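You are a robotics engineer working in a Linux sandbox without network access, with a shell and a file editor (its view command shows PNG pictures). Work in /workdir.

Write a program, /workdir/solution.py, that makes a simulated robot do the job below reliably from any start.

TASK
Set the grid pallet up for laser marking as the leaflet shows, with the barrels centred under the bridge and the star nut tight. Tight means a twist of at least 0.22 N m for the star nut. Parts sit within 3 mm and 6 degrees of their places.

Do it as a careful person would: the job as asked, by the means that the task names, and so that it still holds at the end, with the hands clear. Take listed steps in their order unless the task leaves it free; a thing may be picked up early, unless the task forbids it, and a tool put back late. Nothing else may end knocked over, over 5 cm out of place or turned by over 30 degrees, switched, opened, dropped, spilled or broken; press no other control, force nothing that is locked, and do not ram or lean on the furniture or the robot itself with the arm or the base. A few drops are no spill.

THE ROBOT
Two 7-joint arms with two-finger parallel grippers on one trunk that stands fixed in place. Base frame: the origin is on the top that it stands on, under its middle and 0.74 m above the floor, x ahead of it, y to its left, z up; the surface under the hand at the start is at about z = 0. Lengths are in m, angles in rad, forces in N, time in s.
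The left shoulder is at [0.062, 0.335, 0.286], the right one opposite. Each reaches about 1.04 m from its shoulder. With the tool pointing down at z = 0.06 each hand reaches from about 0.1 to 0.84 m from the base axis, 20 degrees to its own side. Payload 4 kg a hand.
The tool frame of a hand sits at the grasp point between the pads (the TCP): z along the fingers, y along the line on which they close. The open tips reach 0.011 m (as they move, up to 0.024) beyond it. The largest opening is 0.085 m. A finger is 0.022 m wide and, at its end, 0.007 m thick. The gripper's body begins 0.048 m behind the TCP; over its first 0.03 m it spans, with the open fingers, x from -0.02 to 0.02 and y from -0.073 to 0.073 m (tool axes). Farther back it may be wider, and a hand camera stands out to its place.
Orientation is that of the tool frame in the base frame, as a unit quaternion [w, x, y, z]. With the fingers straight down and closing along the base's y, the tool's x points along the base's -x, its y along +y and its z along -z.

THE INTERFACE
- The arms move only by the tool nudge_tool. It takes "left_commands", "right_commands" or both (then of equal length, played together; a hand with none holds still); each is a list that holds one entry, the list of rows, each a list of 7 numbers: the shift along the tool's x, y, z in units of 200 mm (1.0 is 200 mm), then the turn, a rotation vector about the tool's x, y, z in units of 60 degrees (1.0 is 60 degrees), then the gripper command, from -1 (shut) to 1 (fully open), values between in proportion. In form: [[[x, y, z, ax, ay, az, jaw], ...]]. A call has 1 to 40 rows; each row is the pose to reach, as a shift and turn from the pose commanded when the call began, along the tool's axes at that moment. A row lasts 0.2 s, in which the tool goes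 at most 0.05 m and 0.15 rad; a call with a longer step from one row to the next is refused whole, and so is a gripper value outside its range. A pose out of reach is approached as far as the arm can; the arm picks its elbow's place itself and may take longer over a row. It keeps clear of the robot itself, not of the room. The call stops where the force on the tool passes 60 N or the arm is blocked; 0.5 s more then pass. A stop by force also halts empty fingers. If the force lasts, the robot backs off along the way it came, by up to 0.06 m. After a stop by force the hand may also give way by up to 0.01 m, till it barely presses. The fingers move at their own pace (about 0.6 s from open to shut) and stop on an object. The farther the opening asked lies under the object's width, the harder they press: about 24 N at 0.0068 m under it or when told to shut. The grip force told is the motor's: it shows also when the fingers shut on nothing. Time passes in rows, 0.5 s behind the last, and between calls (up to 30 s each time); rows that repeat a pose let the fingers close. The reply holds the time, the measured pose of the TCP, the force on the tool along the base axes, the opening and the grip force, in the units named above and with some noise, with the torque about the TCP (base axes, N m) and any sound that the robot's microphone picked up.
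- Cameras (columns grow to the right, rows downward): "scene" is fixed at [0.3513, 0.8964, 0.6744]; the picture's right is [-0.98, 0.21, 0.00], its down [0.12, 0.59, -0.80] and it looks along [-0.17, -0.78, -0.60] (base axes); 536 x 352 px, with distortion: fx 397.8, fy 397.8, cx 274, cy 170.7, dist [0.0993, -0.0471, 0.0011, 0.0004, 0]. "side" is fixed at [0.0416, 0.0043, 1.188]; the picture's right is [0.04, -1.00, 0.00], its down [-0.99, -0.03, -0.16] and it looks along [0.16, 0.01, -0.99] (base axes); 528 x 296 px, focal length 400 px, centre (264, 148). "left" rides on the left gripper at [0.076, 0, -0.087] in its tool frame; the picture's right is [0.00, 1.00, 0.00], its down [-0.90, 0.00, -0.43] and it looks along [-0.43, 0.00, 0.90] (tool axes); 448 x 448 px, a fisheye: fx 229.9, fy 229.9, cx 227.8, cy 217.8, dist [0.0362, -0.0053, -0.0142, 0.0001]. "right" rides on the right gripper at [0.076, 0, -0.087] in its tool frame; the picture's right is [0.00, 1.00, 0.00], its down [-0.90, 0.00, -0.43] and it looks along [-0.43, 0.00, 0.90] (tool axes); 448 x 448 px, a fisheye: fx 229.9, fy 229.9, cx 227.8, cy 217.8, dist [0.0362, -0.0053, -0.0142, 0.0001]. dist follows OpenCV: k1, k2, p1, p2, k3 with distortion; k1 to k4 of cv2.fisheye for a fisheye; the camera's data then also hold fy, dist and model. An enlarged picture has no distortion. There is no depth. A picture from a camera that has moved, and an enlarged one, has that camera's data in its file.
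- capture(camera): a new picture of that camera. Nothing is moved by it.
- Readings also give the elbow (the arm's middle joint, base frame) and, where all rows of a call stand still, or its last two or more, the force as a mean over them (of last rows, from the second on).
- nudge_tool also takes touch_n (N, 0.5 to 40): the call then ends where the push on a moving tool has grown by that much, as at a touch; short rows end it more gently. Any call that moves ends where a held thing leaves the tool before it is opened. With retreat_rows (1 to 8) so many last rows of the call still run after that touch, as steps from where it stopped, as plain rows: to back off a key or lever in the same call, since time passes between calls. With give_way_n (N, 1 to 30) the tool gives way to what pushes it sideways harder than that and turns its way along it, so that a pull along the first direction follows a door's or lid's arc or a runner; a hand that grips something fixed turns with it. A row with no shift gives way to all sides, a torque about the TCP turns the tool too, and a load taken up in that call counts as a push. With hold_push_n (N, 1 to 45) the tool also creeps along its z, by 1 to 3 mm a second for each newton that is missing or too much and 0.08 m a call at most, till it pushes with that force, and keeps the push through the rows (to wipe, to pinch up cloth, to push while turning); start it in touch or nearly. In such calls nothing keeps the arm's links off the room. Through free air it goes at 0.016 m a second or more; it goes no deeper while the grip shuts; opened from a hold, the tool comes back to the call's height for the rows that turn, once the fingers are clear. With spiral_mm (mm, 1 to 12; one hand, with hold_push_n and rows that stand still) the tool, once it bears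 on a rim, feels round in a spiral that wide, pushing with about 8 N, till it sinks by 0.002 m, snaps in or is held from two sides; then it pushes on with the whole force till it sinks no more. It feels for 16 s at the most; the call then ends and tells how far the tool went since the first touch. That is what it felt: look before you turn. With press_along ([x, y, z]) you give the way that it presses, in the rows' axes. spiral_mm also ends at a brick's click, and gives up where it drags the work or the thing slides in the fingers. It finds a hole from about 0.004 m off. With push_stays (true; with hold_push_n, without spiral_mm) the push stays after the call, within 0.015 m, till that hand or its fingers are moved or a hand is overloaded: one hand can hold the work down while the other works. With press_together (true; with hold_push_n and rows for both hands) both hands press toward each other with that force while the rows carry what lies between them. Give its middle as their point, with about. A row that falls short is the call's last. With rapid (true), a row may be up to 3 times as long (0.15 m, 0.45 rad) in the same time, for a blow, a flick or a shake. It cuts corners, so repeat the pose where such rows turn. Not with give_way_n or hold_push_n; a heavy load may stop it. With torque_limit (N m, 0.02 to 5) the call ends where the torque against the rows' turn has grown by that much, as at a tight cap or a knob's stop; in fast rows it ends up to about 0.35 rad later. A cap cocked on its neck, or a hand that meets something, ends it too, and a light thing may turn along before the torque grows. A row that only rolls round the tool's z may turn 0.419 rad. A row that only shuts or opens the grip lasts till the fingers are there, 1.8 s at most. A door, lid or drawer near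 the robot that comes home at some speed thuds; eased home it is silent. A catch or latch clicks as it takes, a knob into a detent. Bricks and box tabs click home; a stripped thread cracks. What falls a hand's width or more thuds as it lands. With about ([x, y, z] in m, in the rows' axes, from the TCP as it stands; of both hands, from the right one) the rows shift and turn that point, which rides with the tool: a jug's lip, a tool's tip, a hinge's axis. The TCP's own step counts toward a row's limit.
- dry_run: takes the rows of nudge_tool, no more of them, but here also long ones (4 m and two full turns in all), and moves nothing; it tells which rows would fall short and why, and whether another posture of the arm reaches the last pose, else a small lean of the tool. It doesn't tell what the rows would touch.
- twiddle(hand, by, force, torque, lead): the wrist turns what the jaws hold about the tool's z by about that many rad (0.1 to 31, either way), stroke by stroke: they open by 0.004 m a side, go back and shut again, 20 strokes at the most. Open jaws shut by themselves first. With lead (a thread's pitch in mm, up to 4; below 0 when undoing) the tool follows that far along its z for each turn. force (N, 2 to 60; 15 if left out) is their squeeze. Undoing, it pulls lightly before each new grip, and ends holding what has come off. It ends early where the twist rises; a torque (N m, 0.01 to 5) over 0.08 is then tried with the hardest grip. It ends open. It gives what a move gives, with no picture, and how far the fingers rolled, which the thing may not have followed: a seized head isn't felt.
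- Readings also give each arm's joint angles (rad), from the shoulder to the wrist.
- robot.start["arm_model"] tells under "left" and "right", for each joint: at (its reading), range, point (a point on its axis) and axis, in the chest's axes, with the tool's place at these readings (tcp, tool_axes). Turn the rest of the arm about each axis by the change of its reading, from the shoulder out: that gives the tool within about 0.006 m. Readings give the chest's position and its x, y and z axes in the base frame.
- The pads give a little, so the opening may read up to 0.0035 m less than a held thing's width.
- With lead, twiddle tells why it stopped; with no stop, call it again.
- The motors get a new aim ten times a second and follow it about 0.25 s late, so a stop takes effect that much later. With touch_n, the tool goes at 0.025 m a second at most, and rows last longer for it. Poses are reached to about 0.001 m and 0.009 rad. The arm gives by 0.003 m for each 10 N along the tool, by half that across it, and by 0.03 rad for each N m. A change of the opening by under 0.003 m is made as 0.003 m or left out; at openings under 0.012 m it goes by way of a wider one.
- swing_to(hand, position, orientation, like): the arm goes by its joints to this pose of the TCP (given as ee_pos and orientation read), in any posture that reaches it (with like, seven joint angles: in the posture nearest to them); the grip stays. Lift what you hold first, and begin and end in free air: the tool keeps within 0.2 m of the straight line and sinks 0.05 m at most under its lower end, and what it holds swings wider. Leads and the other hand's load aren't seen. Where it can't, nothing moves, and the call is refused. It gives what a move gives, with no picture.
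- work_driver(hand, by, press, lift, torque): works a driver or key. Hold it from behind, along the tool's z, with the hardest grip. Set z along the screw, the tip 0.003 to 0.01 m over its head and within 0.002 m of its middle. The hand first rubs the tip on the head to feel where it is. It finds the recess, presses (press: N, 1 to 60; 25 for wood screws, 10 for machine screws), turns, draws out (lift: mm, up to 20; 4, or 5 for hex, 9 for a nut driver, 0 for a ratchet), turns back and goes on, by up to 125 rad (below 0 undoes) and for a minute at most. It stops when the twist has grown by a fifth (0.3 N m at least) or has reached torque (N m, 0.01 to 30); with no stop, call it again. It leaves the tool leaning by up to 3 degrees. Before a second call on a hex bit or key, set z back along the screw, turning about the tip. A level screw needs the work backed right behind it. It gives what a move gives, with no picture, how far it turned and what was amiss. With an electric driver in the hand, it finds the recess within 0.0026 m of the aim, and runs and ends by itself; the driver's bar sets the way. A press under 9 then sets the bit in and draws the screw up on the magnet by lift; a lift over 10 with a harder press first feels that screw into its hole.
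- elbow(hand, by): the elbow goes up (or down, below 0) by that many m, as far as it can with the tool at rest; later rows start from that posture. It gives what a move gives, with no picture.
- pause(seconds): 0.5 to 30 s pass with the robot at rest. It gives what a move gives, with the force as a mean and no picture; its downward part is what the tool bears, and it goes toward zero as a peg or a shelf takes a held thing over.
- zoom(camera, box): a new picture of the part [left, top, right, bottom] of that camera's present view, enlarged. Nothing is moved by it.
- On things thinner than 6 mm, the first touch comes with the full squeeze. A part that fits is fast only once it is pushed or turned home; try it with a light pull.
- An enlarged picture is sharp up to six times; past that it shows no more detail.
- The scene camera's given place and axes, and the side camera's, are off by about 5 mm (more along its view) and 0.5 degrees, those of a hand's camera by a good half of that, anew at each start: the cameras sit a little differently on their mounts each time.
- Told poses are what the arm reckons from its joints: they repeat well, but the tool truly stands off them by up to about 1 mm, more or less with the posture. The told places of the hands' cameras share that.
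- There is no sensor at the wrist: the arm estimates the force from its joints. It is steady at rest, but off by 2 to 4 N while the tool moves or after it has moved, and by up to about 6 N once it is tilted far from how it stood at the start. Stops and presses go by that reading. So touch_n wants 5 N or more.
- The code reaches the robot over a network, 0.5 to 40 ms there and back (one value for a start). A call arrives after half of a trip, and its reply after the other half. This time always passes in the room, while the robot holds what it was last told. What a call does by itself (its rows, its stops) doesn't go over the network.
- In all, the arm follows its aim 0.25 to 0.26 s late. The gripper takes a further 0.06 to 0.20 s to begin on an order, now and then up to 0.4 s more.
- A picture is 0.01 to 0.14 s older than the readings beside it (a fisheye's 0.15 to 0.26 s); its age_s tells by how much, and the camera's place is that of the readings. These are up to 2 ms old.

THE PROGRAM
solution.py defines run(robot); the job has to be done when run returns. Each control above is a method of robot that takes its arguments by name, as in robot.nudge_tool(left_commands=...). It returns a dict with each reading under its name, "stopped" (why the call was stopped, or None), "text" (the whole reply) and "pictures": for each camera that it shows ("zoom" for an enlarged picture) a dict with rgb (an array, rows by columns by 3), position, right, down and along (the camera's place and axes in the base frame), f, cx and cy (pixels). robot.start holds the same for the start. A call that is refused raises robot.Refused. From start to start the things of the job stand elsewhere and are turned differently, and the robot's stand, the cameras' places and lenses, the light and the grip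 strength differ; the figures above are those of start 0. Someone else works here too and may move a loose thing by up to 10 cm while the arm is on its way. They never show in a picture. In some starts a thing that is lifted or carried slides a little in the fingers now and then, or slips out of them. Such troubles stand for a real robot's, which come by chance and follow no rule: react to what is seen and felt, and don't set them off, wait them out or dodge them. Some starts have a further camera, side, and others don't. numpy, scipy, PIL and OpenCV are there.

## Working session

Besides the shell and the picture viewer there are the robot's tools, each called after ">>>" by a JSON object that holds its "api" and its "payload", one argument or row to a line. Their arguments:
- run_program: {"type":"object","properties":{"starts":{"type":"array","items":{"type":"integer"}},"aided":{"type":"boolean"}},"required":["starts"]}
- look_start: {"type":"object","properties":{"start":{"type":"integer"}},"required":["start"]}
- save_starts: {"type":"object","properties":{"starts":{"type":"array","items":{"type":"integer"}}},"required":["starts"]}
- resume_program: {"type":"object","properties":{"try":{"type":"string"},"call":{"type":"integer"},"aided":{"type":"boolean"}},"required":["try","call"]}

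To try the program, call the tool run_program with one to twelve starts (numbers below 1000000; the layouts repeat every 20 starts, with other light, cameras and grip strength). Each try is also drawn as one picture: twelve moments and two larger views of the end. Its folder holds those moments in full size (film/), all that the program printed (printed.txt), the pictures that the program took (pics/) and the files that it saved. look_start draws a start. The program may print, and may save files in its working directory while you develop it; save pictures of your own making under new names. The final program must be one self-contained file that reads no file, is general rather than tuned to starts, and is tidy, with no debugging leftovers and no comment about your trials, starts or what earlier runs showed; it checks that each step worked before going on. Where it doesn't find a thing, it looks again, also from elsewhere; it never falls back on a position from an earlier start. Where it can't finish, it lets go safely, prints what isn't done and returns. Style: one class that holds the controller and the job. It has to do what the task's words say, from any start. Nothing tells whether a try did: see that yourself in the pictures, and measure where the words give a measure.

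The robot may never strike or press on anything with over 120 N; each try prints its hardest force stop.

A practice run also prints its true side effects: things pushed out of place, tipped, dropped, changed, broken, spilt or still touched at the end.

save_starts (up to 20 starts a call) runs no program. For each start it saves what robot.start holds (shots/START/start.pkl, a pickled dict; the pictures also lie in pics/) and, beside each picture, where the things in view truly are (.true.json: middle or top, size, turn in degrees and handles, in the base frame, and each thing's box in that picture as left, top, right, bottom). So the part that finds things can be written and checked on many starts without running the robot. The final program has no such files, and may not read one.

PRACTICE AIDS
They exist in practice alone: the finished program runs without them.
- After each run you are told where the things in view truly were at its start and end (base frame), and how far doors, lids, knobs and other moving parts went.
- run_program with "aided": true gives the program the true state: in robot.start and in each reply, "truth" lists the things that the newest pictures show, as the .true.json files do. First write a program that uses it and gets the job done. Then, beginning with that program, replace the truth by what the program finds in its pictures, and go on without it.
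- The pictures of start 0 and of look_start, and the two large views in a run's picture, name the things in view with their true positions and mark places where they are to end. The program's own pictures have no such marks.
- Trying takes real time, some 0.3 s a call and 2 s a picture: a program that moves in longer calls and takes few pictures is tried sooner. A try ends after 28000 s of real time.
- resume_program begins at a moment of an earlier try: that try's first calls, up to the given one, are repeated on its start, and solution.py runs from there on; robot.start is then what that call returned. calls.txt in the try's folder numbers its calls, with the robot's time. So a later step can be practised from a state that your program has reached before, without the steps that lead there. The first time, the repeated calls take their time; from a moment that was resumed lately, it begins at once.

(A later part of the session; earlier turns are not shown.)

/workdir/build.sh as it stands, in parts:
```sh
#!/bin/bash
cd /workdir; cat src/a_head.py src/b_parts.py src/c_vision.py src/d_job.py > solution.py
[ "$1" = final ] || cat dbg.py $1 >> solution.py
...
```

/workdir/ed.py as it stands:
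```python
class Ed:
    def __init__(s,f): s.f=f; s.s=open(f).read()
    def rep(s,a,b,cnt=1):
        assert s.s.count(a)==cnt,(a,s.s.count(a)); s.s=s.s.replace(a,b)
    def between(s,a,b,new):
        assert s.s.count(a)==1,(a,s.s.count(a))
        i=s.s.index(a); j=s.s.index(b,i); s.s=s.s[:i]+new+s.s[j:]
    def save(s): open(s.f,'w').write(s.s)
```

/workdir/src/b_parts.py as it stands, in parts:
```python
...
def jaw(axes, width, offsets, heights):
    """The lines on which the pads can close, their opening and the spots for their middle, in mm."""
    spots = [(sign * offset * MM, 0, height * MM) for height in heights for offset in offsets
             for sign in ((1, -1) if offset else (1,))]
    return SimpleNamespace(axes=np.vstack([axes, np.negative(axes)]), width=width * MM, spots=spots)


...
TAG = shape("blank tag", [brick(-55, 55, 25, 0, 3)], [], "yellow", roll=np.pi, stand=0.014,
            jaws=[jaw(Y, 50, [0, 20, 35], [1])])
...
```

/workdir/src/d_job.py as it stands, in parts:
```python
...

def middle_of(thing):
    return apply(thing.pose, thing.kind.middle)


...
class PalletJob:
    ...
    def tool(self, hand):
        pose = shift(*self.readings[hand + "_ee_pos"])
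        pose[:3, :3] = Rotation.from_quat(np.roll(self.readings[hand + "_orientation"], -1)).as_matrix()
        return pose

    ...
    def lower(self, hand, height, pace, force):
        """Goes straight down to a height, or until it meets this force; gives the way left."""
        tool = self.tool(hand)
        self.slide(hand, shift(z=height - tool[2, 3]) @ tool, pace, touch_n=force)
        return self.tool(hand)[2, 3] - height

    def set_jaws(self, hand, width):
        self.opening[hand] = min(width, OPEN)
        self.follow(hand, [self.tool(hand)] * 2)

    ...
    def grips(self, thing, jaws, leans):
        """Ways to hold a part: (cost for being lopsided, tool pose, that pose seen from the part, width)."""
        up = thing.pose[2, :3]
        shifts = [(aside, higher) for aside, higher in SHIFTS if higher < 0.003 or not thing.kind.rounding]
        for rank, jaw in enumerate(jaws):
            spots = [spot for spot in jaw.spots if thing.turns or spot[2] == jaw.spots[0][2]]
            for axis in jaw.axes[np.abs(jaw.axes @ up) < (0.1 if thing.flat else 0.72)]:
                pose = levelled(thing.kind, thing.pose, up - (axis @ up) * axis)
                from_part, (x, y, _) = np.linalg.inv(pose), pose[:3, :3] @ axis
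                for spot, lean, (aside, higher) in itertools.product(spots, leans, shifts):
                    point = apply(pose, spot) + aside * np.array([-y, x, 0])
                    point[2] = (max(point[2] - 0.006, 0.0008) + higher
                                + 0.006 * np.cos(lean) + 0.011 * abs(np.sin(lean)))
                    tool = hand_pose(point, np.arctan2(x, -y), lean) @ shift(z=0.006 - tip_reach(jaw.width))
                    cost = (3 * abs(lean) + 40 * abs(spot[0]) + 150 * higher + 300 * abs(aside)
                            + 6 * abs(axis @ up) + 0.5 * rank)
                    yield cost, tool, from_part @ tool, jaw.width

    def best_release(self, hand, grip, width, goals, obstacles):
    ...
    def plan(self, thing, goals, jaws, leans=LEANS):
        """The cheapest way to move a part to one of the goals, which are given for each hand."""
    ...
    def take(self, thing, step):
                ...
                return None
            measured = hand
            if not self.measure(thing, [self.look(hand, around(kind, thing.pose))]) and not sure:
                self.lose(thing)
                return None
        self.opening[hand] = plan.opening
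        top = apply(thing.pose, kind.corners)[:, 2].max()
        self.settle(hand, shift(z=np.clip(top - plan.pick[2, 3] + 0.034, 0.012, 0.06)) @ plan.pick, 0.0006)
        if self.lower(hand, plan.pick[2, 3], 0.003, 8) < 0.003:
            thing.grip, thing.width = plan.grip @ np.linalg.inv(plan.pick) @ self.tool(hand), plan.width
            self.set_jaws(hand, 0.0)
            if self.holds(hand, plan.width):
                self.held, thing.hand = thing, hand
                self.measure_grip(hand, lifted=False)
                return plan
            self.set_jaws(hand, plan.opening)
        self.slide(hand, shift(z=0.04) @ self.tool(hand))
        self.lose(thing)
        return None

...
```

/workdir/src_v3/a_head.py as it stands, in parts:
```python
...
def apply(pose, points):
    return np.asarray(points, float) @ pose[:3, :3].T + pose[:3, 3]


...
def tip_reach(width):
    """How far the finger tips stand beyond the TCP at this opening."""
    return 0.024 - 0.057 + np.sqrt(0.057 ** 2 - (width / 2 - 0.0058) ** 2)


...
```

>>> {"api": "run_program", "payload": {
  "starts": [121,129],
  "aided": true
}}

```text
start 121: the program ran to its end; ended at 341 s after 258 calls; force stops 0; side effects: none; picture: runs/023_start121/film.png
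truly, at the start (base frame, m): locating pin middle [0.206, 0.264, 0.015], turned -1.0 degrees; locating pin middle [0.143, 0.051, 0.015], turned -96.0 degrees; locating pin middle [0.235, 0.11, 0.015], turned -45.0 degrees; locating pin middle [0.344, 0.23, 0.015], turned -105.0 degrees; sensor barrel middle [0.29, -0.347, 0.018], turned -90.0 degrees; sensor barrel middle [0.29, -0.399, 0.018], turned -90.0 degrees; plate nest middle [0.4, 0.477, 0.013], turned 84.0 degrees; vee block middle [0.478, 0.333, 0.014], turned 25.0 degrees; blank tag middle [0.29, -0.253, 0.016], turned -90.0 degrees; clamp bridge middle [0.21, -0.1, 0.01], turned -99.0 degrees; star nut middle [0.515, -0.38, 0.013], turned 163.0 degrees; leaflet middle [0.606, 0.023, 0.133], turned -84.0 degrees
truly, at the end (base frame, m): locating pin middle [0.206, 0.264, 0.015], turned -1.0 degrees; locating pin middle [0.143, 0.051, 0.015], turned -96.0 degrees; locating pin middle [0.344, 0.23, 0.015], turned -105.0 degrees; sensor barrel middle [0.29, -0.347, 0.018], turned -90.0 degrees; sensor barrel middle [0.29, -0.399, 0.018], turned -90.0 degrees; plate nest middle [0.4, 0.477, 0.013], turned 84.0 degrees; vee block middle [0.478, 0.333, 0.014], turned 25.0 degrees; blank tag middle [0.12, -0.198, 0.002], turned -47.0 degrees; clamp bridge middle [0.21, -0.1, 0.01], turned -99.0 degrees; star nut middle [0.515, -0.38, 0.013], turned 163.0 degrees

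start 129: the program ran to its end; ended at 348 s after 269 calls; force stops 0; side effects: none; picture: runs/023_start129/film.png
truly, at the start (base frame, m): locating pin middle [0.14, 0.352, 0.015], turned -58.0 degrees; locating pin middle [0.224, 0.116, 0.015], turned 49.0 degrees; locating pin middle [0.219, 0.231, 0.015], turned -36.0 degrees; locating pin middle [0.101, 0.197, 0.015], turned -116.0 degrees; sensor barrel middle [0.29, -0.347, 0.018], turned -90.0 degrees; sensor barrel middle [0.29, -0.399, 0.018], turned -90.0 degrees; plate nest middle [0.354, 0.217, 0.013], turned -71.0 degrees; vee block middle [0.391, 0.396, 0.014], turned -145.0 degrees; blank tag middle [0.29, -0.253, 0.016], turned -90.0 degrees; clamp bridge middle [0.349, -0.149, 0.011], turned -2.0 degrees; star nut middle [0.151, -0.138, 0.013], turned -136.0 degrees; leaflet middle [0.569, 0.066, 0.133], turned -92.0 degrees
truly, at the end (base frame, m): locating pin middle [0.14, 0.352, 0.015], turned -58.0 degrees; locating pin middle [0.224, 0.116, 0.015], turned 49.0 degrees; locating pin middle [0.219, 0.231, 0.015], turned -36.0 degrees; locating pin middle [0.101, 0.197, 0.015], turned -116.0 degrees; sensor barrel middle [0.29, -0.347, 0.018], turned -90.0 degrees; sensor barrel middle [0.29, -0.399, 0.018], turned -90.0 degrees; plate nest middle [0.354, 0.217, 0.013], turned -71.0 degrees; vee block middle [0.391, 0.396, 0.014], turned -145.0 degrees; blank tag middle [0.164, -0.003, 0.002], turned -67.0 degrees; clamp bridge middle [0.349, -0.149, 0.011], turned -2.0 degrees; star nut middle [0.151, -0.138, 0.013], turned -136.0 degrees; leaflet middle [0.569, 0.066, 0.133], turned -92.0 degrees
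```

```bash
cd /workdir && grep -hE "TRY" runs/023_start*/log.txt | cut -c1-150
```

```text
 146.9 TRY open 70 dz 0.8 off 0 -> left -0.6 z 0.7 w 50.0 F 0.7 after 50.0
 161.4 TRY open 70 dz 0.8 off 2 -> left -0.4 z 6.0 w 0.0 F 10.1 after 0.0
 180.4 TRY open 70 dz -0.5 off 0 -> left 0.2 z 0.6 w 50.0 F 3.8 after 50.0
 196.5 TRY open 70 dz -0.5 off 2 -> left -0.3 z 0.8 w 50.0 F 2.5 after 50.0
 211.8 TRY open 70 dz -2.0 off 0 -> left 0.3 z 0.6 w 50.0 F 4.2 after 50.0
 226.4 TRY open 70 dz -2.0 off 2 -> left -0.1 z 0.5 w 50.0 F 2.5 after 50.0
 243.7 TRY open 57 dz 0.8 off 0 -> left -0.1 z 0.8 w 50.0 F 0.1 after 50.0
 261.8 TRY open 57 dz 0.8 off 2 -> left -0.1 z 5.9 w 0.0 F 9.2 after 0.0
 282.6 TRY open 57 dz -0.5 off 0 -> left -0.5 z 0.4 w 50.0 F 3.5 after 50.0
 297.9 TRY open 57 dz -0.5 off 2 -> left 0.1 z 0.6 w 50.0 F 3.5 after 50.0
 320.1 TRY open 57 dz -2.0 off 0 -> left 1.1 z 0.5 w 50.0 F 5.4 after 50.0
 337.1 TRY open 57 dz -2.0 off 2 -> left 1.1 z 0.5 w 50.0 F 5.7 after 50.0
 142.0 TRY open 70 dz 0.8 off 0 -> left -0.7 z 0.4 w 49.9 F 2.4 after 49.9
 161.2 TRY open 70 dz 0.8 off 2 -> left -0.6 z 0.7 w 49.9 F 3.3 after 49.9
 177.4 TRY open 70 dz -0.5 off 0 -> left 0.5 z 0.4 w 49.9 F 3.7 after 49.9
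 197.6 TRY open 70 dz -0.5 off 2 -> left -0.6 z 0.3 w 49.9 F 4.0 after 49.9
 215.6 TRY open 70 dz -2.0 off 0 -> left 0.2 z 0.7 w 49.9 F 7.3 after 49.9
 237.8 TRY open 70 dz -2.0 off 2 -> left -0.1 z 0.2 w 49.9 F 5.6 after 49.9
 253.5 TRY open 57 dz 0.8 off 0 -> left 0.0 z 5.7 w 0.0 F 11.4 after 0.0
 273.4 TRY open 57 dz 0.8 off 2 -> left -0.3 z 0.5 w 49.9 F 2.3 after 49.9
 287.4 TRY open 57 dz -0.5 off 0 -> left 0.1 z 0.5 w 49.9 F 5.8 after 49.9
 302.8 TRY open 57 dz -0.5 off 2 -> left 0.0 z 0.4 w 49.9 F 4.6 after 49.9
 323.6 TRY open 57 dz -2.0 off 0 -> left 1.2 z 0.2 w 49.9 F 7.7 after 49.9
 344.2 TRY open 57 dz -2.0 off 2 -> left 0.9 z 0.4 w 49.9 F 6.6 after 49.9
```

```bash
cd /workdir && python3 - <<'E'
from ed import Ed
e=Ed('src/d_job.py')
e.rep('''def middle_of(thing):''','''def shallow(kind, grip, width):
    """How much deeper the finger tips have to go lest they ride up over the thin tag."""
    return max(apply(grip, (0, 0, tip_reach(width)))[2] + 0.002, 0.0) if kind is TAG else 0.0


def middle_of(thing):''')
e.rep('''                    cost = (3 * abs(lean) + 40 * abs(spot[0]) + 150 * higher + 300 * abs(aside)
                            + 6 * abs(axis @ up) + 0.5 * rank)
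                    yield cost, tool, from_part @ tool, jaw.width
''','''                    grip = from_part @ tool
                    cost = (3 * abs(lean) + 40 * abs(spot[0]) + 150 * higher + 300 * abs(aside)
                            + 6 * abs(axis @ up) + 0.5 * rank + (500 * shallow(thing.kind, grip, jaw.width)) ** 2)
                    yield cost, tool, grip, jaw.width
''')
e.rep('''        if self.lower(hand, plan.pick[2, 3], 0.003, 8) < 0.003:
            thing.grip, thing.width = plan.grip @ np.linalg.inv(plan.pick) @ self.tool(hand), plan.width
            self.set_jaws(hand, 0.0)
''','''        deeper = min(shallow(kind, plan.grip, plan.width), 0.004)
        if self.lower(hand, plan.pick[2, 3] - deeper, 0.003, 8) < 0.003 + deeper:
            self.set_jaws(hand, 0.0)
            thing.grip, thing.width = plan.grip @ np.linalg.inv(plan.pick) @ self.tool(hand), plan.width
''')
e.save()
E
./build.sh x_slip.py; ./lg.sh 021_start132 1320 1760 170 | grep -v "pallet share" | grep -v "TRAVEL.*True" | sed 's/q7.*//; s/star nut//' | grep -v "x3 share" | head -40
```

```text
1539 solution.py
1320.3 INJECT  row 17 of 19
1320.3 TRAVEL left False [0.3 -0.1 0.4 1.6 0.6 -4.3] elbow off 0.04
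1320.3 SLIP  tool [390. -139.8 137.4]
1321.2 LOST  at [389.8 -140.4 84.5]
1343.5 SEEK#5  truth [([302, -212, 33], 107.0, 180)]
1370.9 locate#115 ar nut at [306. -209.8 32.5] share 0.73 [301.9 -211.9 32.8] yaw -132.9 tilt 178.7| true [302. -212. 33.] yaw 107.0 tilt 180
1370.9 sought nu[301 -211 32]T2
1370.9 REVIEW
1402.6 plan  DETOUR [191.5 -216.2] cost 4.7 left lean 0.70>-0.87 w 38 open 57 grip [0. 10.6 -3.3] 
1420.7 fit#120 ar nut share 0.47 step [-0. 0.4 -0.1 0.2 -0.1 -2.2] [301.9 -211.5 32.4] yaw -133.1 tilt 180.0| true [302. -212. 33.] yaw 107.0 tilt 180
1420.7 plan  DETOUR [191.5 -216.2] cost 4.3 left lean 0.70>-0.87 w 38 open 57 grip [-0. 10.6 -3.3] 
1425.6 nudge t8 -> [293.7 -204.3 48.2] F [0.1, 0.0, 1.9] w 58.3 
1430.7 fit#121 ar nut share 0.43 step [-2.5 0.2 0.1 -0.5 0.5 -1.7] [304.2 -213.5 32.9] yaw -133.2 tilt 179.7| true [302. -212. 33.] yaw 107.0 tilt 180
1438.0 fit#122 ar nut share 0.57 step [-0.6 -0.5 3. 0.2 6.4 -1.8] [180.3 -220.3 44.6] yaw -67.6 tilt 90.5| true [180. -221. 44.] yaw 113.0 tilt 91
1439.3 nudge t6 -> row 10: TOUCH [194.3 -215.5 27.7] F [1.1, -2.9, -0.3] w 38.0 
1446.2 fit#123 ar nut share 0.66 step [0.3 0.1 0. -0.2 -0.2 -4.8] [180.3 -220.9 17.3] yaw -67.8 tilt 90.0| true [180. -221. 17.] yaw 112.0 tilt 90
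1446.2 plan  DETOUR [167.5 -221. ] cost 0.9 left lean -0.00>-0.00 w 38 open 57 grip [0. 16.5 15. ] 
1451.0 fit#124 ar nut share 0.55 step [-0.5 -0.1 0. -0.2 0.1 -5.5] [179.8 -221. 17.3] yaw -68.1 tilt 90.0| true [180. -221. 17.] yaw 112.0 tilt 90
1451.0 plan  DETOUR [167.5 -221. ] cost 0.8 left lean -0.00>0.00 w 38 open 57 grip [0. 16.5 15. ] 
1453.0 nudge t8 -> [178.2 -222. 33.7] F [1.6, -0.7, 2.0] w 58.9 
1458.3 fit#125 ar nut share 0.48 step [-0.2 -0.1 -0.1 0.3 0.6 0.6] [179.9 -220.8 17.5] yaw -68.1 tilt 90.0| true [180. -221. 17.] yaw 112.0 tilt 90
1466.8 fit#126 ar nut share 0.57 step [-0.7 -0.1 -0.8 0.1 15. 1.1] [178.7 -221.4 40.2] yaw 90.2 tilt 90.7| true [180. -221. 41.] yaw -90.0 tilt 90
1468.7 nudge t6 -> row 9: TOUCH [182.5 -220.9 33.9] F [2.0, 0.0, 4.3] w 37.7 
1475.5 fit#127 ar nut share 0.55 step [1. -0.3 0. -0.2 -0.2 4.7] [181. -221.3 17.3] yaw 90.3 tilt 90.0| true [181. -221. 17.] yaw -90.0 tilt 90
1475.5 plan  DETOUR [180. -221.] cost 3.9 left lean 0.70>-0.87 w 38 open 57 grip [0. 18.3 25.6] 
1480.2 fit#128 ar nut share 0.79 step [-0.5 -0.3 -0.1 -0.6 0.2 -17.7] [180.5 -221.6 17.2] yaw 89.3 tilt 90.0| true [181. -221. 17.] yaw -90.0 tilt 90
1480.2 plan  DETOUR [180. -221.] cost 3.8 left lean 0.70>-0.87 w 38 open 57 grip [0. 18.3 25.6] 
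1483.3 nudge t8 -> [193.6 -221.1 35.4] F [0.2, -3.5, -0.8] w 58.3 
1488.6 fit#129 ar nut share 0.46 step [-1.4 0.1 0.1 -0.2 -0. 0.6] [179.1 -221.9 17.2] yaw 88.9 tilt 90.0| true [181. -221. 17.] yaw -90.0 tilt 90
1498.0 fit#130 ar nut share 0.64 step [-1.1 0.5 1.3 0.1 -9.6 -5.6] [180.4 -221.3 38.6] yaw -75.3 tilt 0.7| true [180. -221. 40.] yaw 44.0 tilt 2
1499.3 nudge t6 -> row 10: TOUCH [196.3 -216.4 25.3] F [1.1, -3.4, -0.3] w 38.0 
1506.2 fit#131 ar nut share 0.88 step [-0.6 0.4 -0. -0.1 0.2 -8.5] [179.4 -220.6 12.5] yaw -75.5 tilt 0.0| true [179. -220. 13.] yaw 45.0 tilt 0
1506.2 plan  FINAL cost 0.2 left lean -0.00>0.00 w 34 open 54 grip [-0. -0. 31.8] 
1510.9 fit#132 ar nut share 0.87 step [0.3 -0.2 0.1 0. 0. -0.5] [179.7 -220.8 12.6] yaw -75.5 tilt 0.0| true [179. -220. 13.] yaw 45.0 tilt 0
1510.9 plan  FINAL cost 0.1 left lean -0.00>0.00 w 34 open 54 grip [-0. -0. 31.8] 
1512.8 nudge t8 -> [179.7 -220.7 31.4] F [2.4, -0.3, 1.8] w 54.5 
1517.7 fit#133 ar nut share 0.57 step [-0.8 -0.4 0.1 -0.4 0.4 -2.9] [180.5 -220.7 12.4] yaw -75.7 tilt 0.0| true [179. -220. 13.] yaw 45.0 tilt 1
1526.0 fit#134 ar nut share 0.33 step [0.6 0. 1.2 -0.3 1.7 -3.3] [390.2 -141.2 118.5] yaw 89.4 tilt 0.4| true [391. -141. 118.] yaw -150.0 tilt 1
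1536.6 nudge t6 -> row 8: TOUCH [389.6 -140.1 110. ] F [1.4, -1.3, 1.2] w 34.5 
1538.7 seat z 102.4
```

>>> {"api": "run_program", "payload": {
  "starts": [122,123,124,126],
  "aided": true
}}

```text
start 122: the program ran to its end; ended at 1367 s after 693 calls; force stops 0; side effects: none; picture: runs/024_start122/film.png
truly, at the start (base frame, m): locating pin middle [0.259, 0.314, 0.015], turned 152.0 degrees; locating pin middle [0.158, 0.28, 0.015], turned -84.0 degrees; locating pin middle [0.1, 0.041, 0.015], turned 85.0 degrees; locating pin middle [0.423, 0.021, 0.015], turned -77.0 degrees; sensor barrel middle [0.24, -0.397, 0.018], turned -90.0 degrees; sensor barrel middle [0.24, -0.449, 0.018], turned -90.0 degrees; plate nest middle [0.354, 0.176, 0.013], turned -64.0 degrees; vee block middle [0.485, 0.318, 0.014], turned -168.0 degrees; blank tag middle [0.235, -0.313, 0.016], turned -91.0 degrees; clamp bridge middle [0.354, -0.513, 0.01], turned -48.0 degrees; star nut middle [0.257, -0.567, 0.013], turned 76.0 degrees; leaflet middle [0.562, -0.078, 0.133], turned -92.0 degrees
truly, at the end (base frame, m): locating pin middle [0.34, -0.15, 0.023], turned 56.0 degrees; locating pin middle [0.26, -0.07, 0.023], turned 168.0 degrees; locating pin middle [0.34, -0.03, 0.023], turned -165.0 degrees; locating pin middle [0.26, 0.01, 0.023], turned 55.0 degrees; sensor barrel middle [0.341, -0.061, 0.052], turned -90.0 degrees; sensor barrel middle [0.34, -0.121, 0.052], turned -90.0 degrees; plate nest middle [0.26, -0.031, 0.033], turned 90.0 degrees; vee block middle [0.34, -0.091, 0.034], turned 90.0 degrees; blank tag middle [0.26, -0.031, 0.044], turned -90.0 degrees; clamp bridge middle [0.341, -0.091, 0.061], turned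 -90.0 degrees; star nut middle [0.34, -0.09, 0.083], turned 47.0 degrees

start 123: the program ran to its end; ended at 1855 s after 870 calls; force stops 0; side effects: none; picture: runs/024_start123/film.png
truly, at the start (base frame, m): locating pin middle [0.383, 0.249, 0.015], turned -160.0 degrees; locating pin middle [0.119, 0.452, 0.015], turned -119.0 degrees; locating pin middle [0.307, 0.509, 0.015], turned -27.0 degrees; locating pin middle [0.259, 0.319, 0.015], turned 68.0 degrees; sensor barrel middle [0.24, -0.297, 0.018], turned -90.0 degrees; sensor barrel middle [0.24, -0.349, 0.018], turned -90.0 degrees; plate nest middle [0.501, 0.417, 0.013], turned 51.0 degrees; vee block middle [0.009, 0.179, 0.014], turned 130.0 degrees; blank tag middle [0.243, -0.203, 0.016], turned -93.0 degrees; clamp bridge middle [0.463, -0.279, 0.01], turned -66.0 degrees; star nut middle [0.397, -0.184, 0.013], turned -143.0 degrees; leaflet middle [0.547, 0.018, 0.133], turned -87.0 degrees
truly, at the end (base frame, m): locating pin middle [0.34, -0.05, 0.023], turned -169.0 degrees; locating pin middle [0.34, 0.07, 0.023], turned 11.0 degrees; sensor barrel middle [0.34, 0.039, 0.052], turned -90.0 degrees; sensor barrel middle [0.341, -0.021, 0.052], turned -90.0 degrees; plate nest middle [0.26, 0.069, 0.033], turned -90.0 degrees; vee block middle [0.341, 0.009, 0.034], turned -90.0 degrees; blank tag middle [0.26, 0.069, 0.044], turned -91.0 degrees; clamp bridge middle [0.34, 0.01, 0.061], turned 90.0 degrees; star nut middle [0.34, 0.01, 0.083], turned -14.0 degrees

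start 124: the program ran to its end; ended at 1453 s after 728 calls; force stops 0; side effects: none; picture: runs/024_start124/film.png
truly, at the start (base frame, m): locating pin middle [0.273, 0.055, 0.015], turned -17.0 degrees; locating pin middle [0.421, 0.149, 0.015], turned 48.0 degrees; locating pin middle [0.421, 0.111, 0.015], turned -90.0 degrees; locating pin middle [0.202, 0.06, 0.015], turned 31.0 degrees; sensor barrel middle [0.29, -0.447, 0.018], turned -90.0 degrees; sensor barrel middle [0.29, -0.499, 0.018], turned -90.0 degrees; plate nest middle [0.371, 0.287, 0.013], turned -167.0 degrees; vee block middle [0.068, 0.188, 0.014], turned 15.0 degrees; blank tag middle [0.286, -0.359, 0.016], turned -89.0 degrees; clamp bridge middle [0.488, -0.356, 0.01], turned 19.0 degrees; star nut middle [0.077, -0.133, 0.013], turned -111.0 degrees; leaflet middle [0.563, -0.011, 0.133], turned -89.0 degrees
truly, at the end (base frame, m): locating pin middle [0.31, -0.12, 0.023], turned -34.0 degrees; locating pin middle [0.31, -0.04, 0.023], turned -51.0 degrees; locating pin middle [0.39, -0.2, 0.023], turned -101.0 degrees; locating pin middle [0.39, -0.08, 0.023], turned -33.0 degrees; sensor barrel middle [0.392, -0.11, 0.052], turned 90.0 degrees; sensor barrel middle [0.39, -0.17, 0.052], turned 90.0 degrees; plate nest middle [0.31, -0.081, 0.033], turned 90.0 degrees; vee block middle [0.389, -0.14, 0.034], turned -90.0 degrees; blank tag middle [0.309, -0.079, 0.046], turned 90.0 degrees; clamp bridge middle [0.39, -0.14, 0.061], turned 90.0 degrees; star nut middle [0.39, -0.14, 0.083], turned 45.0 degrees

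start 126: the program ran to its end; ended at 1375 s after 678 calls; force stops 0; side effects: none; picture: runs/024_start126/film.png
truly, at the start (base frame, m): locating pin middle [0.091, 0.254, 0.015], turned 105.0 degrees; locating pin middle [0.186, 0.164, 0.015], turned -37.0 degrees; locating pin middle [0.343, 0.235, 0.015], turned 97.0 degrees; locating pin middle [0.263, 0.138, 0.015], turned -44.0 degrees; sensor barrel middle [0.29, -0.297, 0.018], turned -90.0 degrees; sensor barrel middle [0.29, -0.349, 0.018], turned -90.0 degrees; plate nest middle [0.2, 0.501, 0.013], turned -142.0 degrees; vee block middle [0.445, 0.262, 0.014], turned -120.0 degrees; blank tag middle [0.29, -0.203, 0.016], turned -90.0 degrees; clamp bridge middle [0.457, -0.204, 0.01], turned 76.0 degrees; star nut middle [0.389, -0.38, 0.013], turned -62.0 degrees; leaflet middle [0.614, 0.02, 0.133], turned -90.0 degrees
truly, at the end (base frame, m): locating pin middle [0.31, 0.11, 0.023], turned -108.0 degrees; locating pin middle [0.39, -0.05, 0.023], turned 146.0 degrees; locating pin middle [0.39, 0.07, 0.023], turned -166.0 degrees; locating pin middle [0.31, 0.03, 0.023], turned -105.0 degrees; sensor barrel middle [0.39, 0.04, 0.052], turned -90.0 degrees; sensor barrel middle [0.39, -0.02, 0.052], turned -90.0 degrees; plate nest middle [0.31, 0.07, 0.033], turned 90.0 degrees; vee block middle [0.39, 0.01, 0.034], turned -90.0 degrees; blank tag middle [0.31, 0.07, 0.044], turned -90.0 degrees; clamp bridge middle [0.391, 0.009, 0.061], turned -91.0 degrees; star nut middle [0.39, 0.01, 0.083], turned -12.0 degrees
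```

```bash
cd /workdir && python3 sm.py 024; grep -h "elbow z" runs/024*/log.txt | awk '{print $(NF-2)}' | sort -n | head -5 | tr '\n' ' '
```

```text
024_start122 put 11 elb 0.43 t 1360.5 INJECT:pin@129 SLIP:pin@129 LOST:pin@130 loc.04 loc.70 INJECT:pin@253 SLIP:pin@253 LOST:pin@270 loc.55 DET@297 INJECT:pin@395 SLIP:pin@395 LOST:pin@397 loc.65 DET@445 INJECT:pin@526 SLIP:pin@526 LOST:pin@551 loc.29 loc.70 INJECT:blo@652 SLIP:blo@652 LOST:blo@654 loc.51 DET@683 INJECT:tag@822 SLIP:tag@822 LOST:tag@823 loc.90 DET@852 INJECT:bri@1008 SLIP:bri@1008 LOST:bri@1009 loc.00 loc.64 
024_start123 put 11 elb 0.4 t 1855.1 INJECT:pin@133 SLIP:pin@133 LOST:pin@159 loc.37 loc.30 loc.48 DET@227 INJECT:bar@582 SLIP:bar@582 LOST:bar@597 loc.40 loc.29 loc.71 DET@703 STOP@726 LOST:bar@730 loc.09 loc.20 loc.19 loc.62 DET@836 INJECT:bri@969 SLIP:bri@969 LOST:bri@970 loc.00 loc.14 loc.21 loc.11 loc.23 loc.24 loc.52 DET@1220 LOST:bri@1253 loc.24 loc.24 loc.85 DET@1355 INJECT:nut@1439 SLIP:nut@1439 LOST:nut@1440 loc.81 DET@1500 
024_start124 put 11 elb 0.36 t 1444.8 INJECT:pin@132 SLIP:pin@132 LOST:pin@134 loc.36 loc.19 loc.25 loc.62 SPIRAL@320 INJECT:pin@348 SLIP:pin@348 LOST:pin@373 loc.23 loc.24 loc.64 INJECT:blo@514 SLIP:blo@514 LOST:blo@516 loc.52 DET@565 INJECT:tag@689 SLIP:tag@689 LOST:tag@691 loc.82 INJECT:bar@788 SLIP:bar@788 LOST:bar@789 loc.53 INJECT:bar@901 SLIP:bar@901 LOST:bar@902 loc.65 INJECT:bri@1014 SLIP:bri@1014 LOST:bri@1015 loc.20 loc.31 loc.24 loc.79 DET@1135 SPIRAL@1231 
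024_start126 put 11 elb 0.33 t 1367.2 STOP@155 TRAVEL:False@158 SLIP:pin@158 LOST:pin@183 loc.45 loc.17 loc.21 loc.06 loc.38 DET@319 STOP@423 TRAVEL:False@426 SLIP:pin@426 LOST:pin@442 loc.25 loc.18 loc.59 INJECT:blo@619 SLIP:blo@619 LOST:blo@635 loc.71 DET@662 INJECT:bri@950 SLIP:bri@950 LOST:bri@951 loc.77 DET@1018 
0.28 0.28 0.30 0.32 0.39 
```

```bash
cd /workdir; ls; wc -l src/*.py; cat build.sh
```

```text
build.sh
cal.py
cals.pkl
dbg.py
dd.py
dev1.py
ed.py
er.py
er2.py
er3.py
er4.py
er5.py
fa.py
fv.py
kin.py
ld.py
lg.sh
lib0.py
m.png
m1.png
m_scene.png
m_side.png
mont.py
o1.txt
o2.txt
ortho.py
pics
rf.py
runs
shots
sk.py
sk2.py
sk3.py
sk4.py
sk5.py
sm.py
solution.py
src
src_v1
src_v2
src_v3
start0
sv.py
sv2.py
t0.py
t1.py
t2.py
tp.py
tp2.py
tp3.py
vc.py
vs.py
vt.py
vt1.py
vt2.py
vt3.py
vt4.py
vt5.py
vt6.py
vt7.py
vt8.py
x_drop.py
x_slip.py
x_survey.py
x_tag.py
  124 src/a_head.py
  138 src/b_parts.py
  333 src/c_vision.py
  847 src/d_job.py
 1442 total
#!/bin/bash
cd /workdir; cat src/a_head.py src/b_parts.py src/c_vision.py src/d_job.py > solution.py
[ "$1" = final ] || cat dbg.py $1 >> solution.py
python3 -c "import ast;ast.parse(open('solution.py').read())"; wc -l solution.py
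```

```bash
cd /workdir; cat src/a_head.py src/b_parts.py
```

```text
"""Set the grid pallet up for laser marking, in the order of the leaflet.

Four pins go into the ringed holes, the vee block onto the red pins and the nest onto the blue
ones, the tag into the nest, the barrels into the vees, the bridge onto the stud, and the star nut
is screwed down on it.

The hand cameras are calibrated on the pallet's hole grid. Each part is found by its shape, measured
again in the fingers just above its place, set down by touch and looked at afterwards.
Lengths are in m and angles in rad; a pose is a 4 x 4 matrix.
"""
import itertools
from types import SimpleNamespace

import cv2
import numpy as np
from scipy import ndimage
from scipy.optimize import least_squares
from scipy.spatial import ConvexHull
from scipy.spatial.transform import Rotation

MM = 0.001
HANDS = ("left", "right")
SIDE = {"left": 1, "right": -1}
OTHER = {"left": "right", "right": "left"}


# ------------------------------------------------------------------------------------ geometry

def shift(x=0.0, y=0.0, z=0.0):
    pose = np.eye(4)
    pose[:3, 3] = x, y, z
    return pose


def turn(axis, angle):
    i, j = {"x": (1, 2), "y": (2, 0), "z": (0, 1)}[axis]
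    pose = np.eye(4)
    pose[i, i] = pose[j, j] = np.cos(angle)
    pose[j, i], pose[i, j] = np.sin(angle), -np.sin(angle)
    return pose


def twist(step):
    """Pose of a shift and a rotation vector; several steps give several poses."""
    step = np.asarray(step, float)
    pose = np.broadcast_to(np.eye(4), step.shape[:-1] + (4, 4)).copy()
    pose[..., :3, :3] = Rotation.from_rotvec(step[..., 3:]).as_matrix()
    pose[..., :3, 3] = step[..., :3]
    return pose


def step_between(start, end):
    """Shift and rotation vector from one pose to another, in the axes of the first."""
    pose = np.linalg.inv(start) @ end
    return np.r_[pose[:3, 3], Rotation.from_matrix(pose[:3, :3]).as_rotvec()]


def apply(pose, points):
    return np.asarray(points, float) @ pose[:3, :3].T + pose[:3, 3]


def heading(pose):
    return np.arctan2(pose[1, 0], pose[0, 0])


def apart(a, b):
    """Distance of two poses as seen from above."""
    return np.hypot(*(a[:2, 3] - b[:2, 3]))


def hand_pose(point, yaw, lean=0.0):
    """Fingers down at a point, the camera on the side `yaw`; `lean` lowers the camera's side."""
    return shift(*point) @ turn("z", yaw) @ turn("y", lean) @ turn("x", np.pi)


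def tip_reach(width):
    """How far the finger tips stand beyond the TCP at this opening."""
    return 0.024 - 0.057 + np.sqrt(0.057 ** 2 - (width / 2 - 0.0058) ** 2)


def packed(boxes):
    """Boxes, each a pose, half sizes and a rounding added to these, as three arrays."""
    return tuple(np.array(column) for column in zip(*boxes))


def box_distance(points, boxes):
    """Distance of each point to each of the packed boxes; below 0 inside."""
    poses, halves, roundings = boxes
    beyond = np.abs((points - poses[:, None, :3, 3]) @ poses[:, :3, :3]) - halves[:, None]
    outside = np.sqrt((np.maximum(beyond, 0) ** 2).sum(axis=2))
    return (outside + np.minimum(beyond.max(axis=2), 0)).T - roundings


def rod(start, end, radius):
    """A capsule as a box for box_distance."""
    start, end = np.array(start, float), np.array(end, float)
    pose = shift(*(start + end) / 2)
    pose[:3, :3] = Rotation.align_vectors([end - start], [[0, 0, 1]])[0].as_matrix()
    return pose, (0, 0, np.linalg.norm(end - start) / 2), radius


def finger_boxes(tool, width):
    """The fingers and the gripper's body as boxes that block its camera's view."""
    tip, half = tip_reach(width), width / 2
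    boxes = [(tool @ shift(z=-0.075), (0.02, 0.073, 0.027), 0.0)]
    for side in (1, -1):
        boxes += [(tool @ shift(0, side * (half + 0.007), tip - 0.04), (0.011, 0.0065, 0.04), 0.0),
                  (tool @ shift(0, side * (half + 0.025), tip - 0.06), (0.018, 0.02, 0.02), 0.0)]
    return boxes


def hand_balls(width):
    """Balls (x, y, z, radius) in the tool frame that fill the gripper, its camera and the wrist."""
    tip, half = tip_reach(width), width / 2
    finger = [(x, half + 0.003, tip - 0.003, 0.003) for x in (-0.008, 0, 0.008)]
    finger += [(x, half + 0.0065, tip - z, 0.0065)
               for x in (-0.005, 0.005) for z in (0.013, 0.023, 0.033)]
    finger += [(x, half + 0.016, tip - 0.052, 0.012) for x in (-0.005, 0.005)]
    finger += [(0, 0.034 + half / 2, -0.047, 0.018), (0, 0.052, -0.067, 0.021),
               (0.06, 0.03, -0.153, 0.025)]
    middle = [(0, 0, -0.072, 0.024), (-0.045, 0, -0.1, 0.022), (0.08, 0, -0.1, 0.021)]
    middle += [(0, 0, -z, 0.042) for z in (0.12, 0.16, 0.2, 0.25)]
    return np.vstack([finger, np.array(finger) * (1, -1, 1, 1), middle])


# --------------------------------------------------------------------------------------- parts

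def brick(x0, x1, y, z0, z1):
    """Corners of a box, given in mm, that reaches y to either side."""
    return np.array(list(itertools.product((x0, x1), (-y, y), (z0, z1)))) * MM


def circle(radius, z, x=0.0, y=0.0):
    """Points of a level circle, given in mm."""
    angle = np.linspace(0, 2 * np.pi, 24, endpoint=False)
    return np.c_[x + radius * np.cos(angle), y + radius * np.sin(angle), np.full(24, z)] * MM


def lathed(*rings, x=0.0, y=0.0):
    """An upright round body from its rings (radius, z), given in mm."""
    return np.vstack([circle(radius, z, x, y) for radius, z in rings])


def both_ends(*solids):
    return [solid * (sign, 1, 1) for solid in solids for sign in (1, -1)]


def shape(name, solids, rims, colour, rests=(), period=np.pi, roll=2 * np.pi, **more):
    """A thing as convex solids and as rims: circles that run anticlockwise when they are in view.

    colour is the map of colour_maps that shows it; period and roll are the turns about z and x
    after which it looks the same. rests are its other ways to lie, each with the quarter turns that
    bring it upright. jaws are the ways in which the pads hold it, the usual one first, and stand
    is the height at which its holder bears it.
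    """
    corners = np.vstack(solids)
    low, high = corners.min(axis=0), corners.max(axis=0)
    middle = (low + high) / 2
    poses = [pose @ shift(*-middle) for pose in [np.eye(4)] + [pose for pose, _ in rests]]
    same = [turn("z", yaw) @ turn("x", angle) for yaw in np.arange(0, 6.28, period)
            for angle in np.arange(0, 6.28, roll)]
    return SimpleNamespace(
        name=name, solids=solids, rims=rims, colour=colour, corners=corners, middle=middle,
        half=(high - low) / 2, period=period, same=shift(*middle) @ np.array(same) @ shift(*-middle),
        rests=[shift(z=-apply(pose, corners)[:, 2].min()) @ pose for pose in poses],
        turns=[0] + [turns for _, turns in rests], coloured=colour in ("red", "blue", "yellow", "knob"),
        **{"rounding": 0.0, "axle": None, "stand": 0.0, **more})


def jaw(axes, width, offsets, heights):
    """The lines on which the pads can close, their opening and the spots for their middle, in mm."""
    spots = [(sign * offset * MM, 0, height * MM) for height in heights for offset in offsets
             for sign in ((1, -1) if offset else (1,))]
    return SimpleNamespace(axes=np.vstack([axes, np.negative(axes)]), width=width * MM, spots=spots)


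def spokes(count, first=0.0):
    angle = first + np.arange(count) * np.pi / count
    return np.c_[np.cos(angle), np.sin(angle), np.zeros(count)]


def boxes_of(kind, pose):
    """A thing as boxes for box_distance."""
    solids = [kind.corners] if kind.rounding else kind.solids
    return [(pose @ shift(*(solid.min(axis=0) + solid.max(axis=0)) / 2),
             np.ptp(solid, axis=0) / 2 - kind.rounding, kind.rounding) for solid in solids]


def levelled(kind, pose, up):
    """A pose turned about the part's middle, by the least angle, so that a direction points up."""
    axis = np.cross(pose[:3, :3] @ up / np.linalg.norm(up), Z)
    sine, middle = np.linalg.norm(axis) + 1e-12, apply(pose, kind.middle)
    return shift(*middle) @ twist([0, 0, 0, *axis * np.arcsin(sine) / sine]) @ shift(*-middle) @ pose


def bottom_of(kind, pose):
    return apply(pose, kind.corners)[:, 2].min()


def loose_part(kind, pose):
    """A part that lies at this pose: how far it is from upright, and whether it lies flat."""
    poses = pose @ kind.same
    match = poses[:, 2, :3] @ np.array(kind.rests)[:, 2, :3].T
    index, rest = np.unravel_index(match.argmax(), match.shape)
    pose, level = poses[index], levelled(kind, poses[index], kind.rests[rest][2, :3])
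    change = (level - pose)[:3, :3] @ (np.diag(kind.half) if kind.axle is None else kind.axle * kind.half)
    flat = np.abs(change).max() < 0.002
    if flat:
        sink = min(np.subtract((0, TOP, kind.stand), bottom_of(kind, level)), key=abs)
        pose = shift(z=sink if abs(sink) < 0.003 else 0) @ level
    return SimpleNamespace(kind=kind, pose=pose, turns=kind.turns[rest], flat=flat, placed=False, sure=False)


GRID = np.array(list(itertools.product(np.arange(-60, 61, 40), np.arange(-100, 101, 40))))
TOP = 0.02                      # height of the pallet's face
STUD_TOP = 0.085
SOCKET = 0.012                  # depth of its holes
HOLES = np.c_[GRID * MM, np.full(len(GRID), TOP)]
X, Y, Z = np.eye(3)
LYING, ON_SIDE, OVER = turn("y", np.pi / 2), turn("x", np.pi / 2), turn("x", np.pi)
TUMBLED = [(LYING, 1), (ON_SIDE, 2), (OVER, 2)]

PALLET = shape("pallet", [brick(-92, 92, 130, 0, 20), brick(-12, 12, 152, 0, 9)],
               [circle(6.2, 20, *at) for at in GRID], "metal")
LEAFLET = shape("leaflet", [brick(0, 40, 210, 0, 1)], [], "sheet")
RACK = shape("pin rack", [brick(-85, 85, 15, 0, 13)], [], "grey")
TRAY = shape("tray", [brick(-108, 108, 30, 0, 5)], [], "sheet")
PIN = shape("locating pin", [lathed((4.65, 0), (6, 1.4), (6, 28.6), (4.65, 30))],
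            [circle(4.65, 30), circle(6, 28.6), circle(4.65, 0)[::-1], circle(6, 1.4)[::-1]],
            "steel", [(LYING, 1)], np.pi / 8, np.pi, rounding=0.004, axle=Z,
            jaws=[jaw(spokes(8), 12, [0], [24, 18, 12, 6]), jaw(Z, 30, [0], [15])])
VEE = shape("vee block",
            [brick(-74, 74, 20, 0, 20)] + both_ends(
                np.vstack([brick(19, 30, 20, 19, 20), brick(19, 22, 20, 27, 28)]),
                np.vstack([brick(30, 41, 20, 19, 20), brick(38, 41, 20, 27, 28)])),
            [circle(6.5, 20, -60), circle(5, 20), circle(6.5, 20, 60)], "red", TUMBLED,
            jaws=[jaw(Y, 40, [0, 15, 30, 55], [11]), jaw(Z, 20, [0, 60], [10])])
NEST = shape("plate nest",
             [brick(-50, 50, 19, 0, 20)] + both_ends(
                 brick(49.5, 59.5, 29.5, 0, 22), brick(56, 59.5, 29.5, 0, 26.4),
                 brick(50, 56, 1.5, 0, 26.4) + (0, 0.028, 0),
                 brick(50, 56, 1.5, 0, 26.4) - (0, 0.028, 0)),
             [circle(6.5, 20, -40), circle(6.5, 20, 40)], "blue", TUMBLED,
             jaws=[jaw(Y, 38, [0, 20, 32], [11]), jaw(Z, 20, [0, 25], [10])])
TAG = shape("blank tag", [brick(-55, 55, 25, 0, 3)], [], "yellow", roll=np.pi, stand=0.014,
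            jaws=[jaw(Y, 50, [0, 20, 35], [1])])
BARREL = shape("sensor barrel", [apply(LYING, lathed((8, -35), (9, -34), (9, 34), (8, 35)))],
               [apply(LYING, circle(8, 35)), apply(LYING, circle(8, -35)[::-1])],
               "steel", [(LYING, 1)], roll=np.pi / 8, rounding=0.007, axle=X, stand=0.009,
               jaws=[jaw(spokes(8)[:, ::-1], 18, [0, 10, 18, 26], [0]), jaw(X, 70, [0], [0])])
BRIDGE = shape("clamp bridge", [brick(-47, 47, 10, 9, 19)] + both_ends(brick(40, 47, 10, 0, 10)),
               [circle(4.8, 19), brick(-47, 47, 10, 19, 19)[[0, 4, 6, 2]]], "dark", TUMBLED,
               jaws=[jaw(Y, 20, [0, 15, 30], [13]), jaw(Z, 10, [0, 24], [14])])
NUT = shape("star nut",
            [lathed((9, 0), (9, 11)), lathed((12.5, 10), (12.5, 24), (11.3, 25))] + [
                lathed((4.6, 10), (6, 11.4), (6, 22.6), (4.6, 24),
                       x=13 * np.cos(at), y=13 * np.sin(at))
                for at in np.arange(6) * np.pi / 3],
            [], "knob", [(turn("z", np.pi / 2) @ ON_SIDE, 1), (OVER, 2)], np.pi / 3, rounding=0.01,
            jaws=[jaw(spokes(3, np.pi / 6), 34.5, [0], [15]), jaw(spokes(3), 38, [0], [15]),
                  jaw(Z, 25, [0], [12.5])])
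KIT = [(VEE, 1), (NEST, 1), (TAG, 1), (NUT, 1), (BARREL, 2), (BRIDGE, 1), (PIN, 4)]
```

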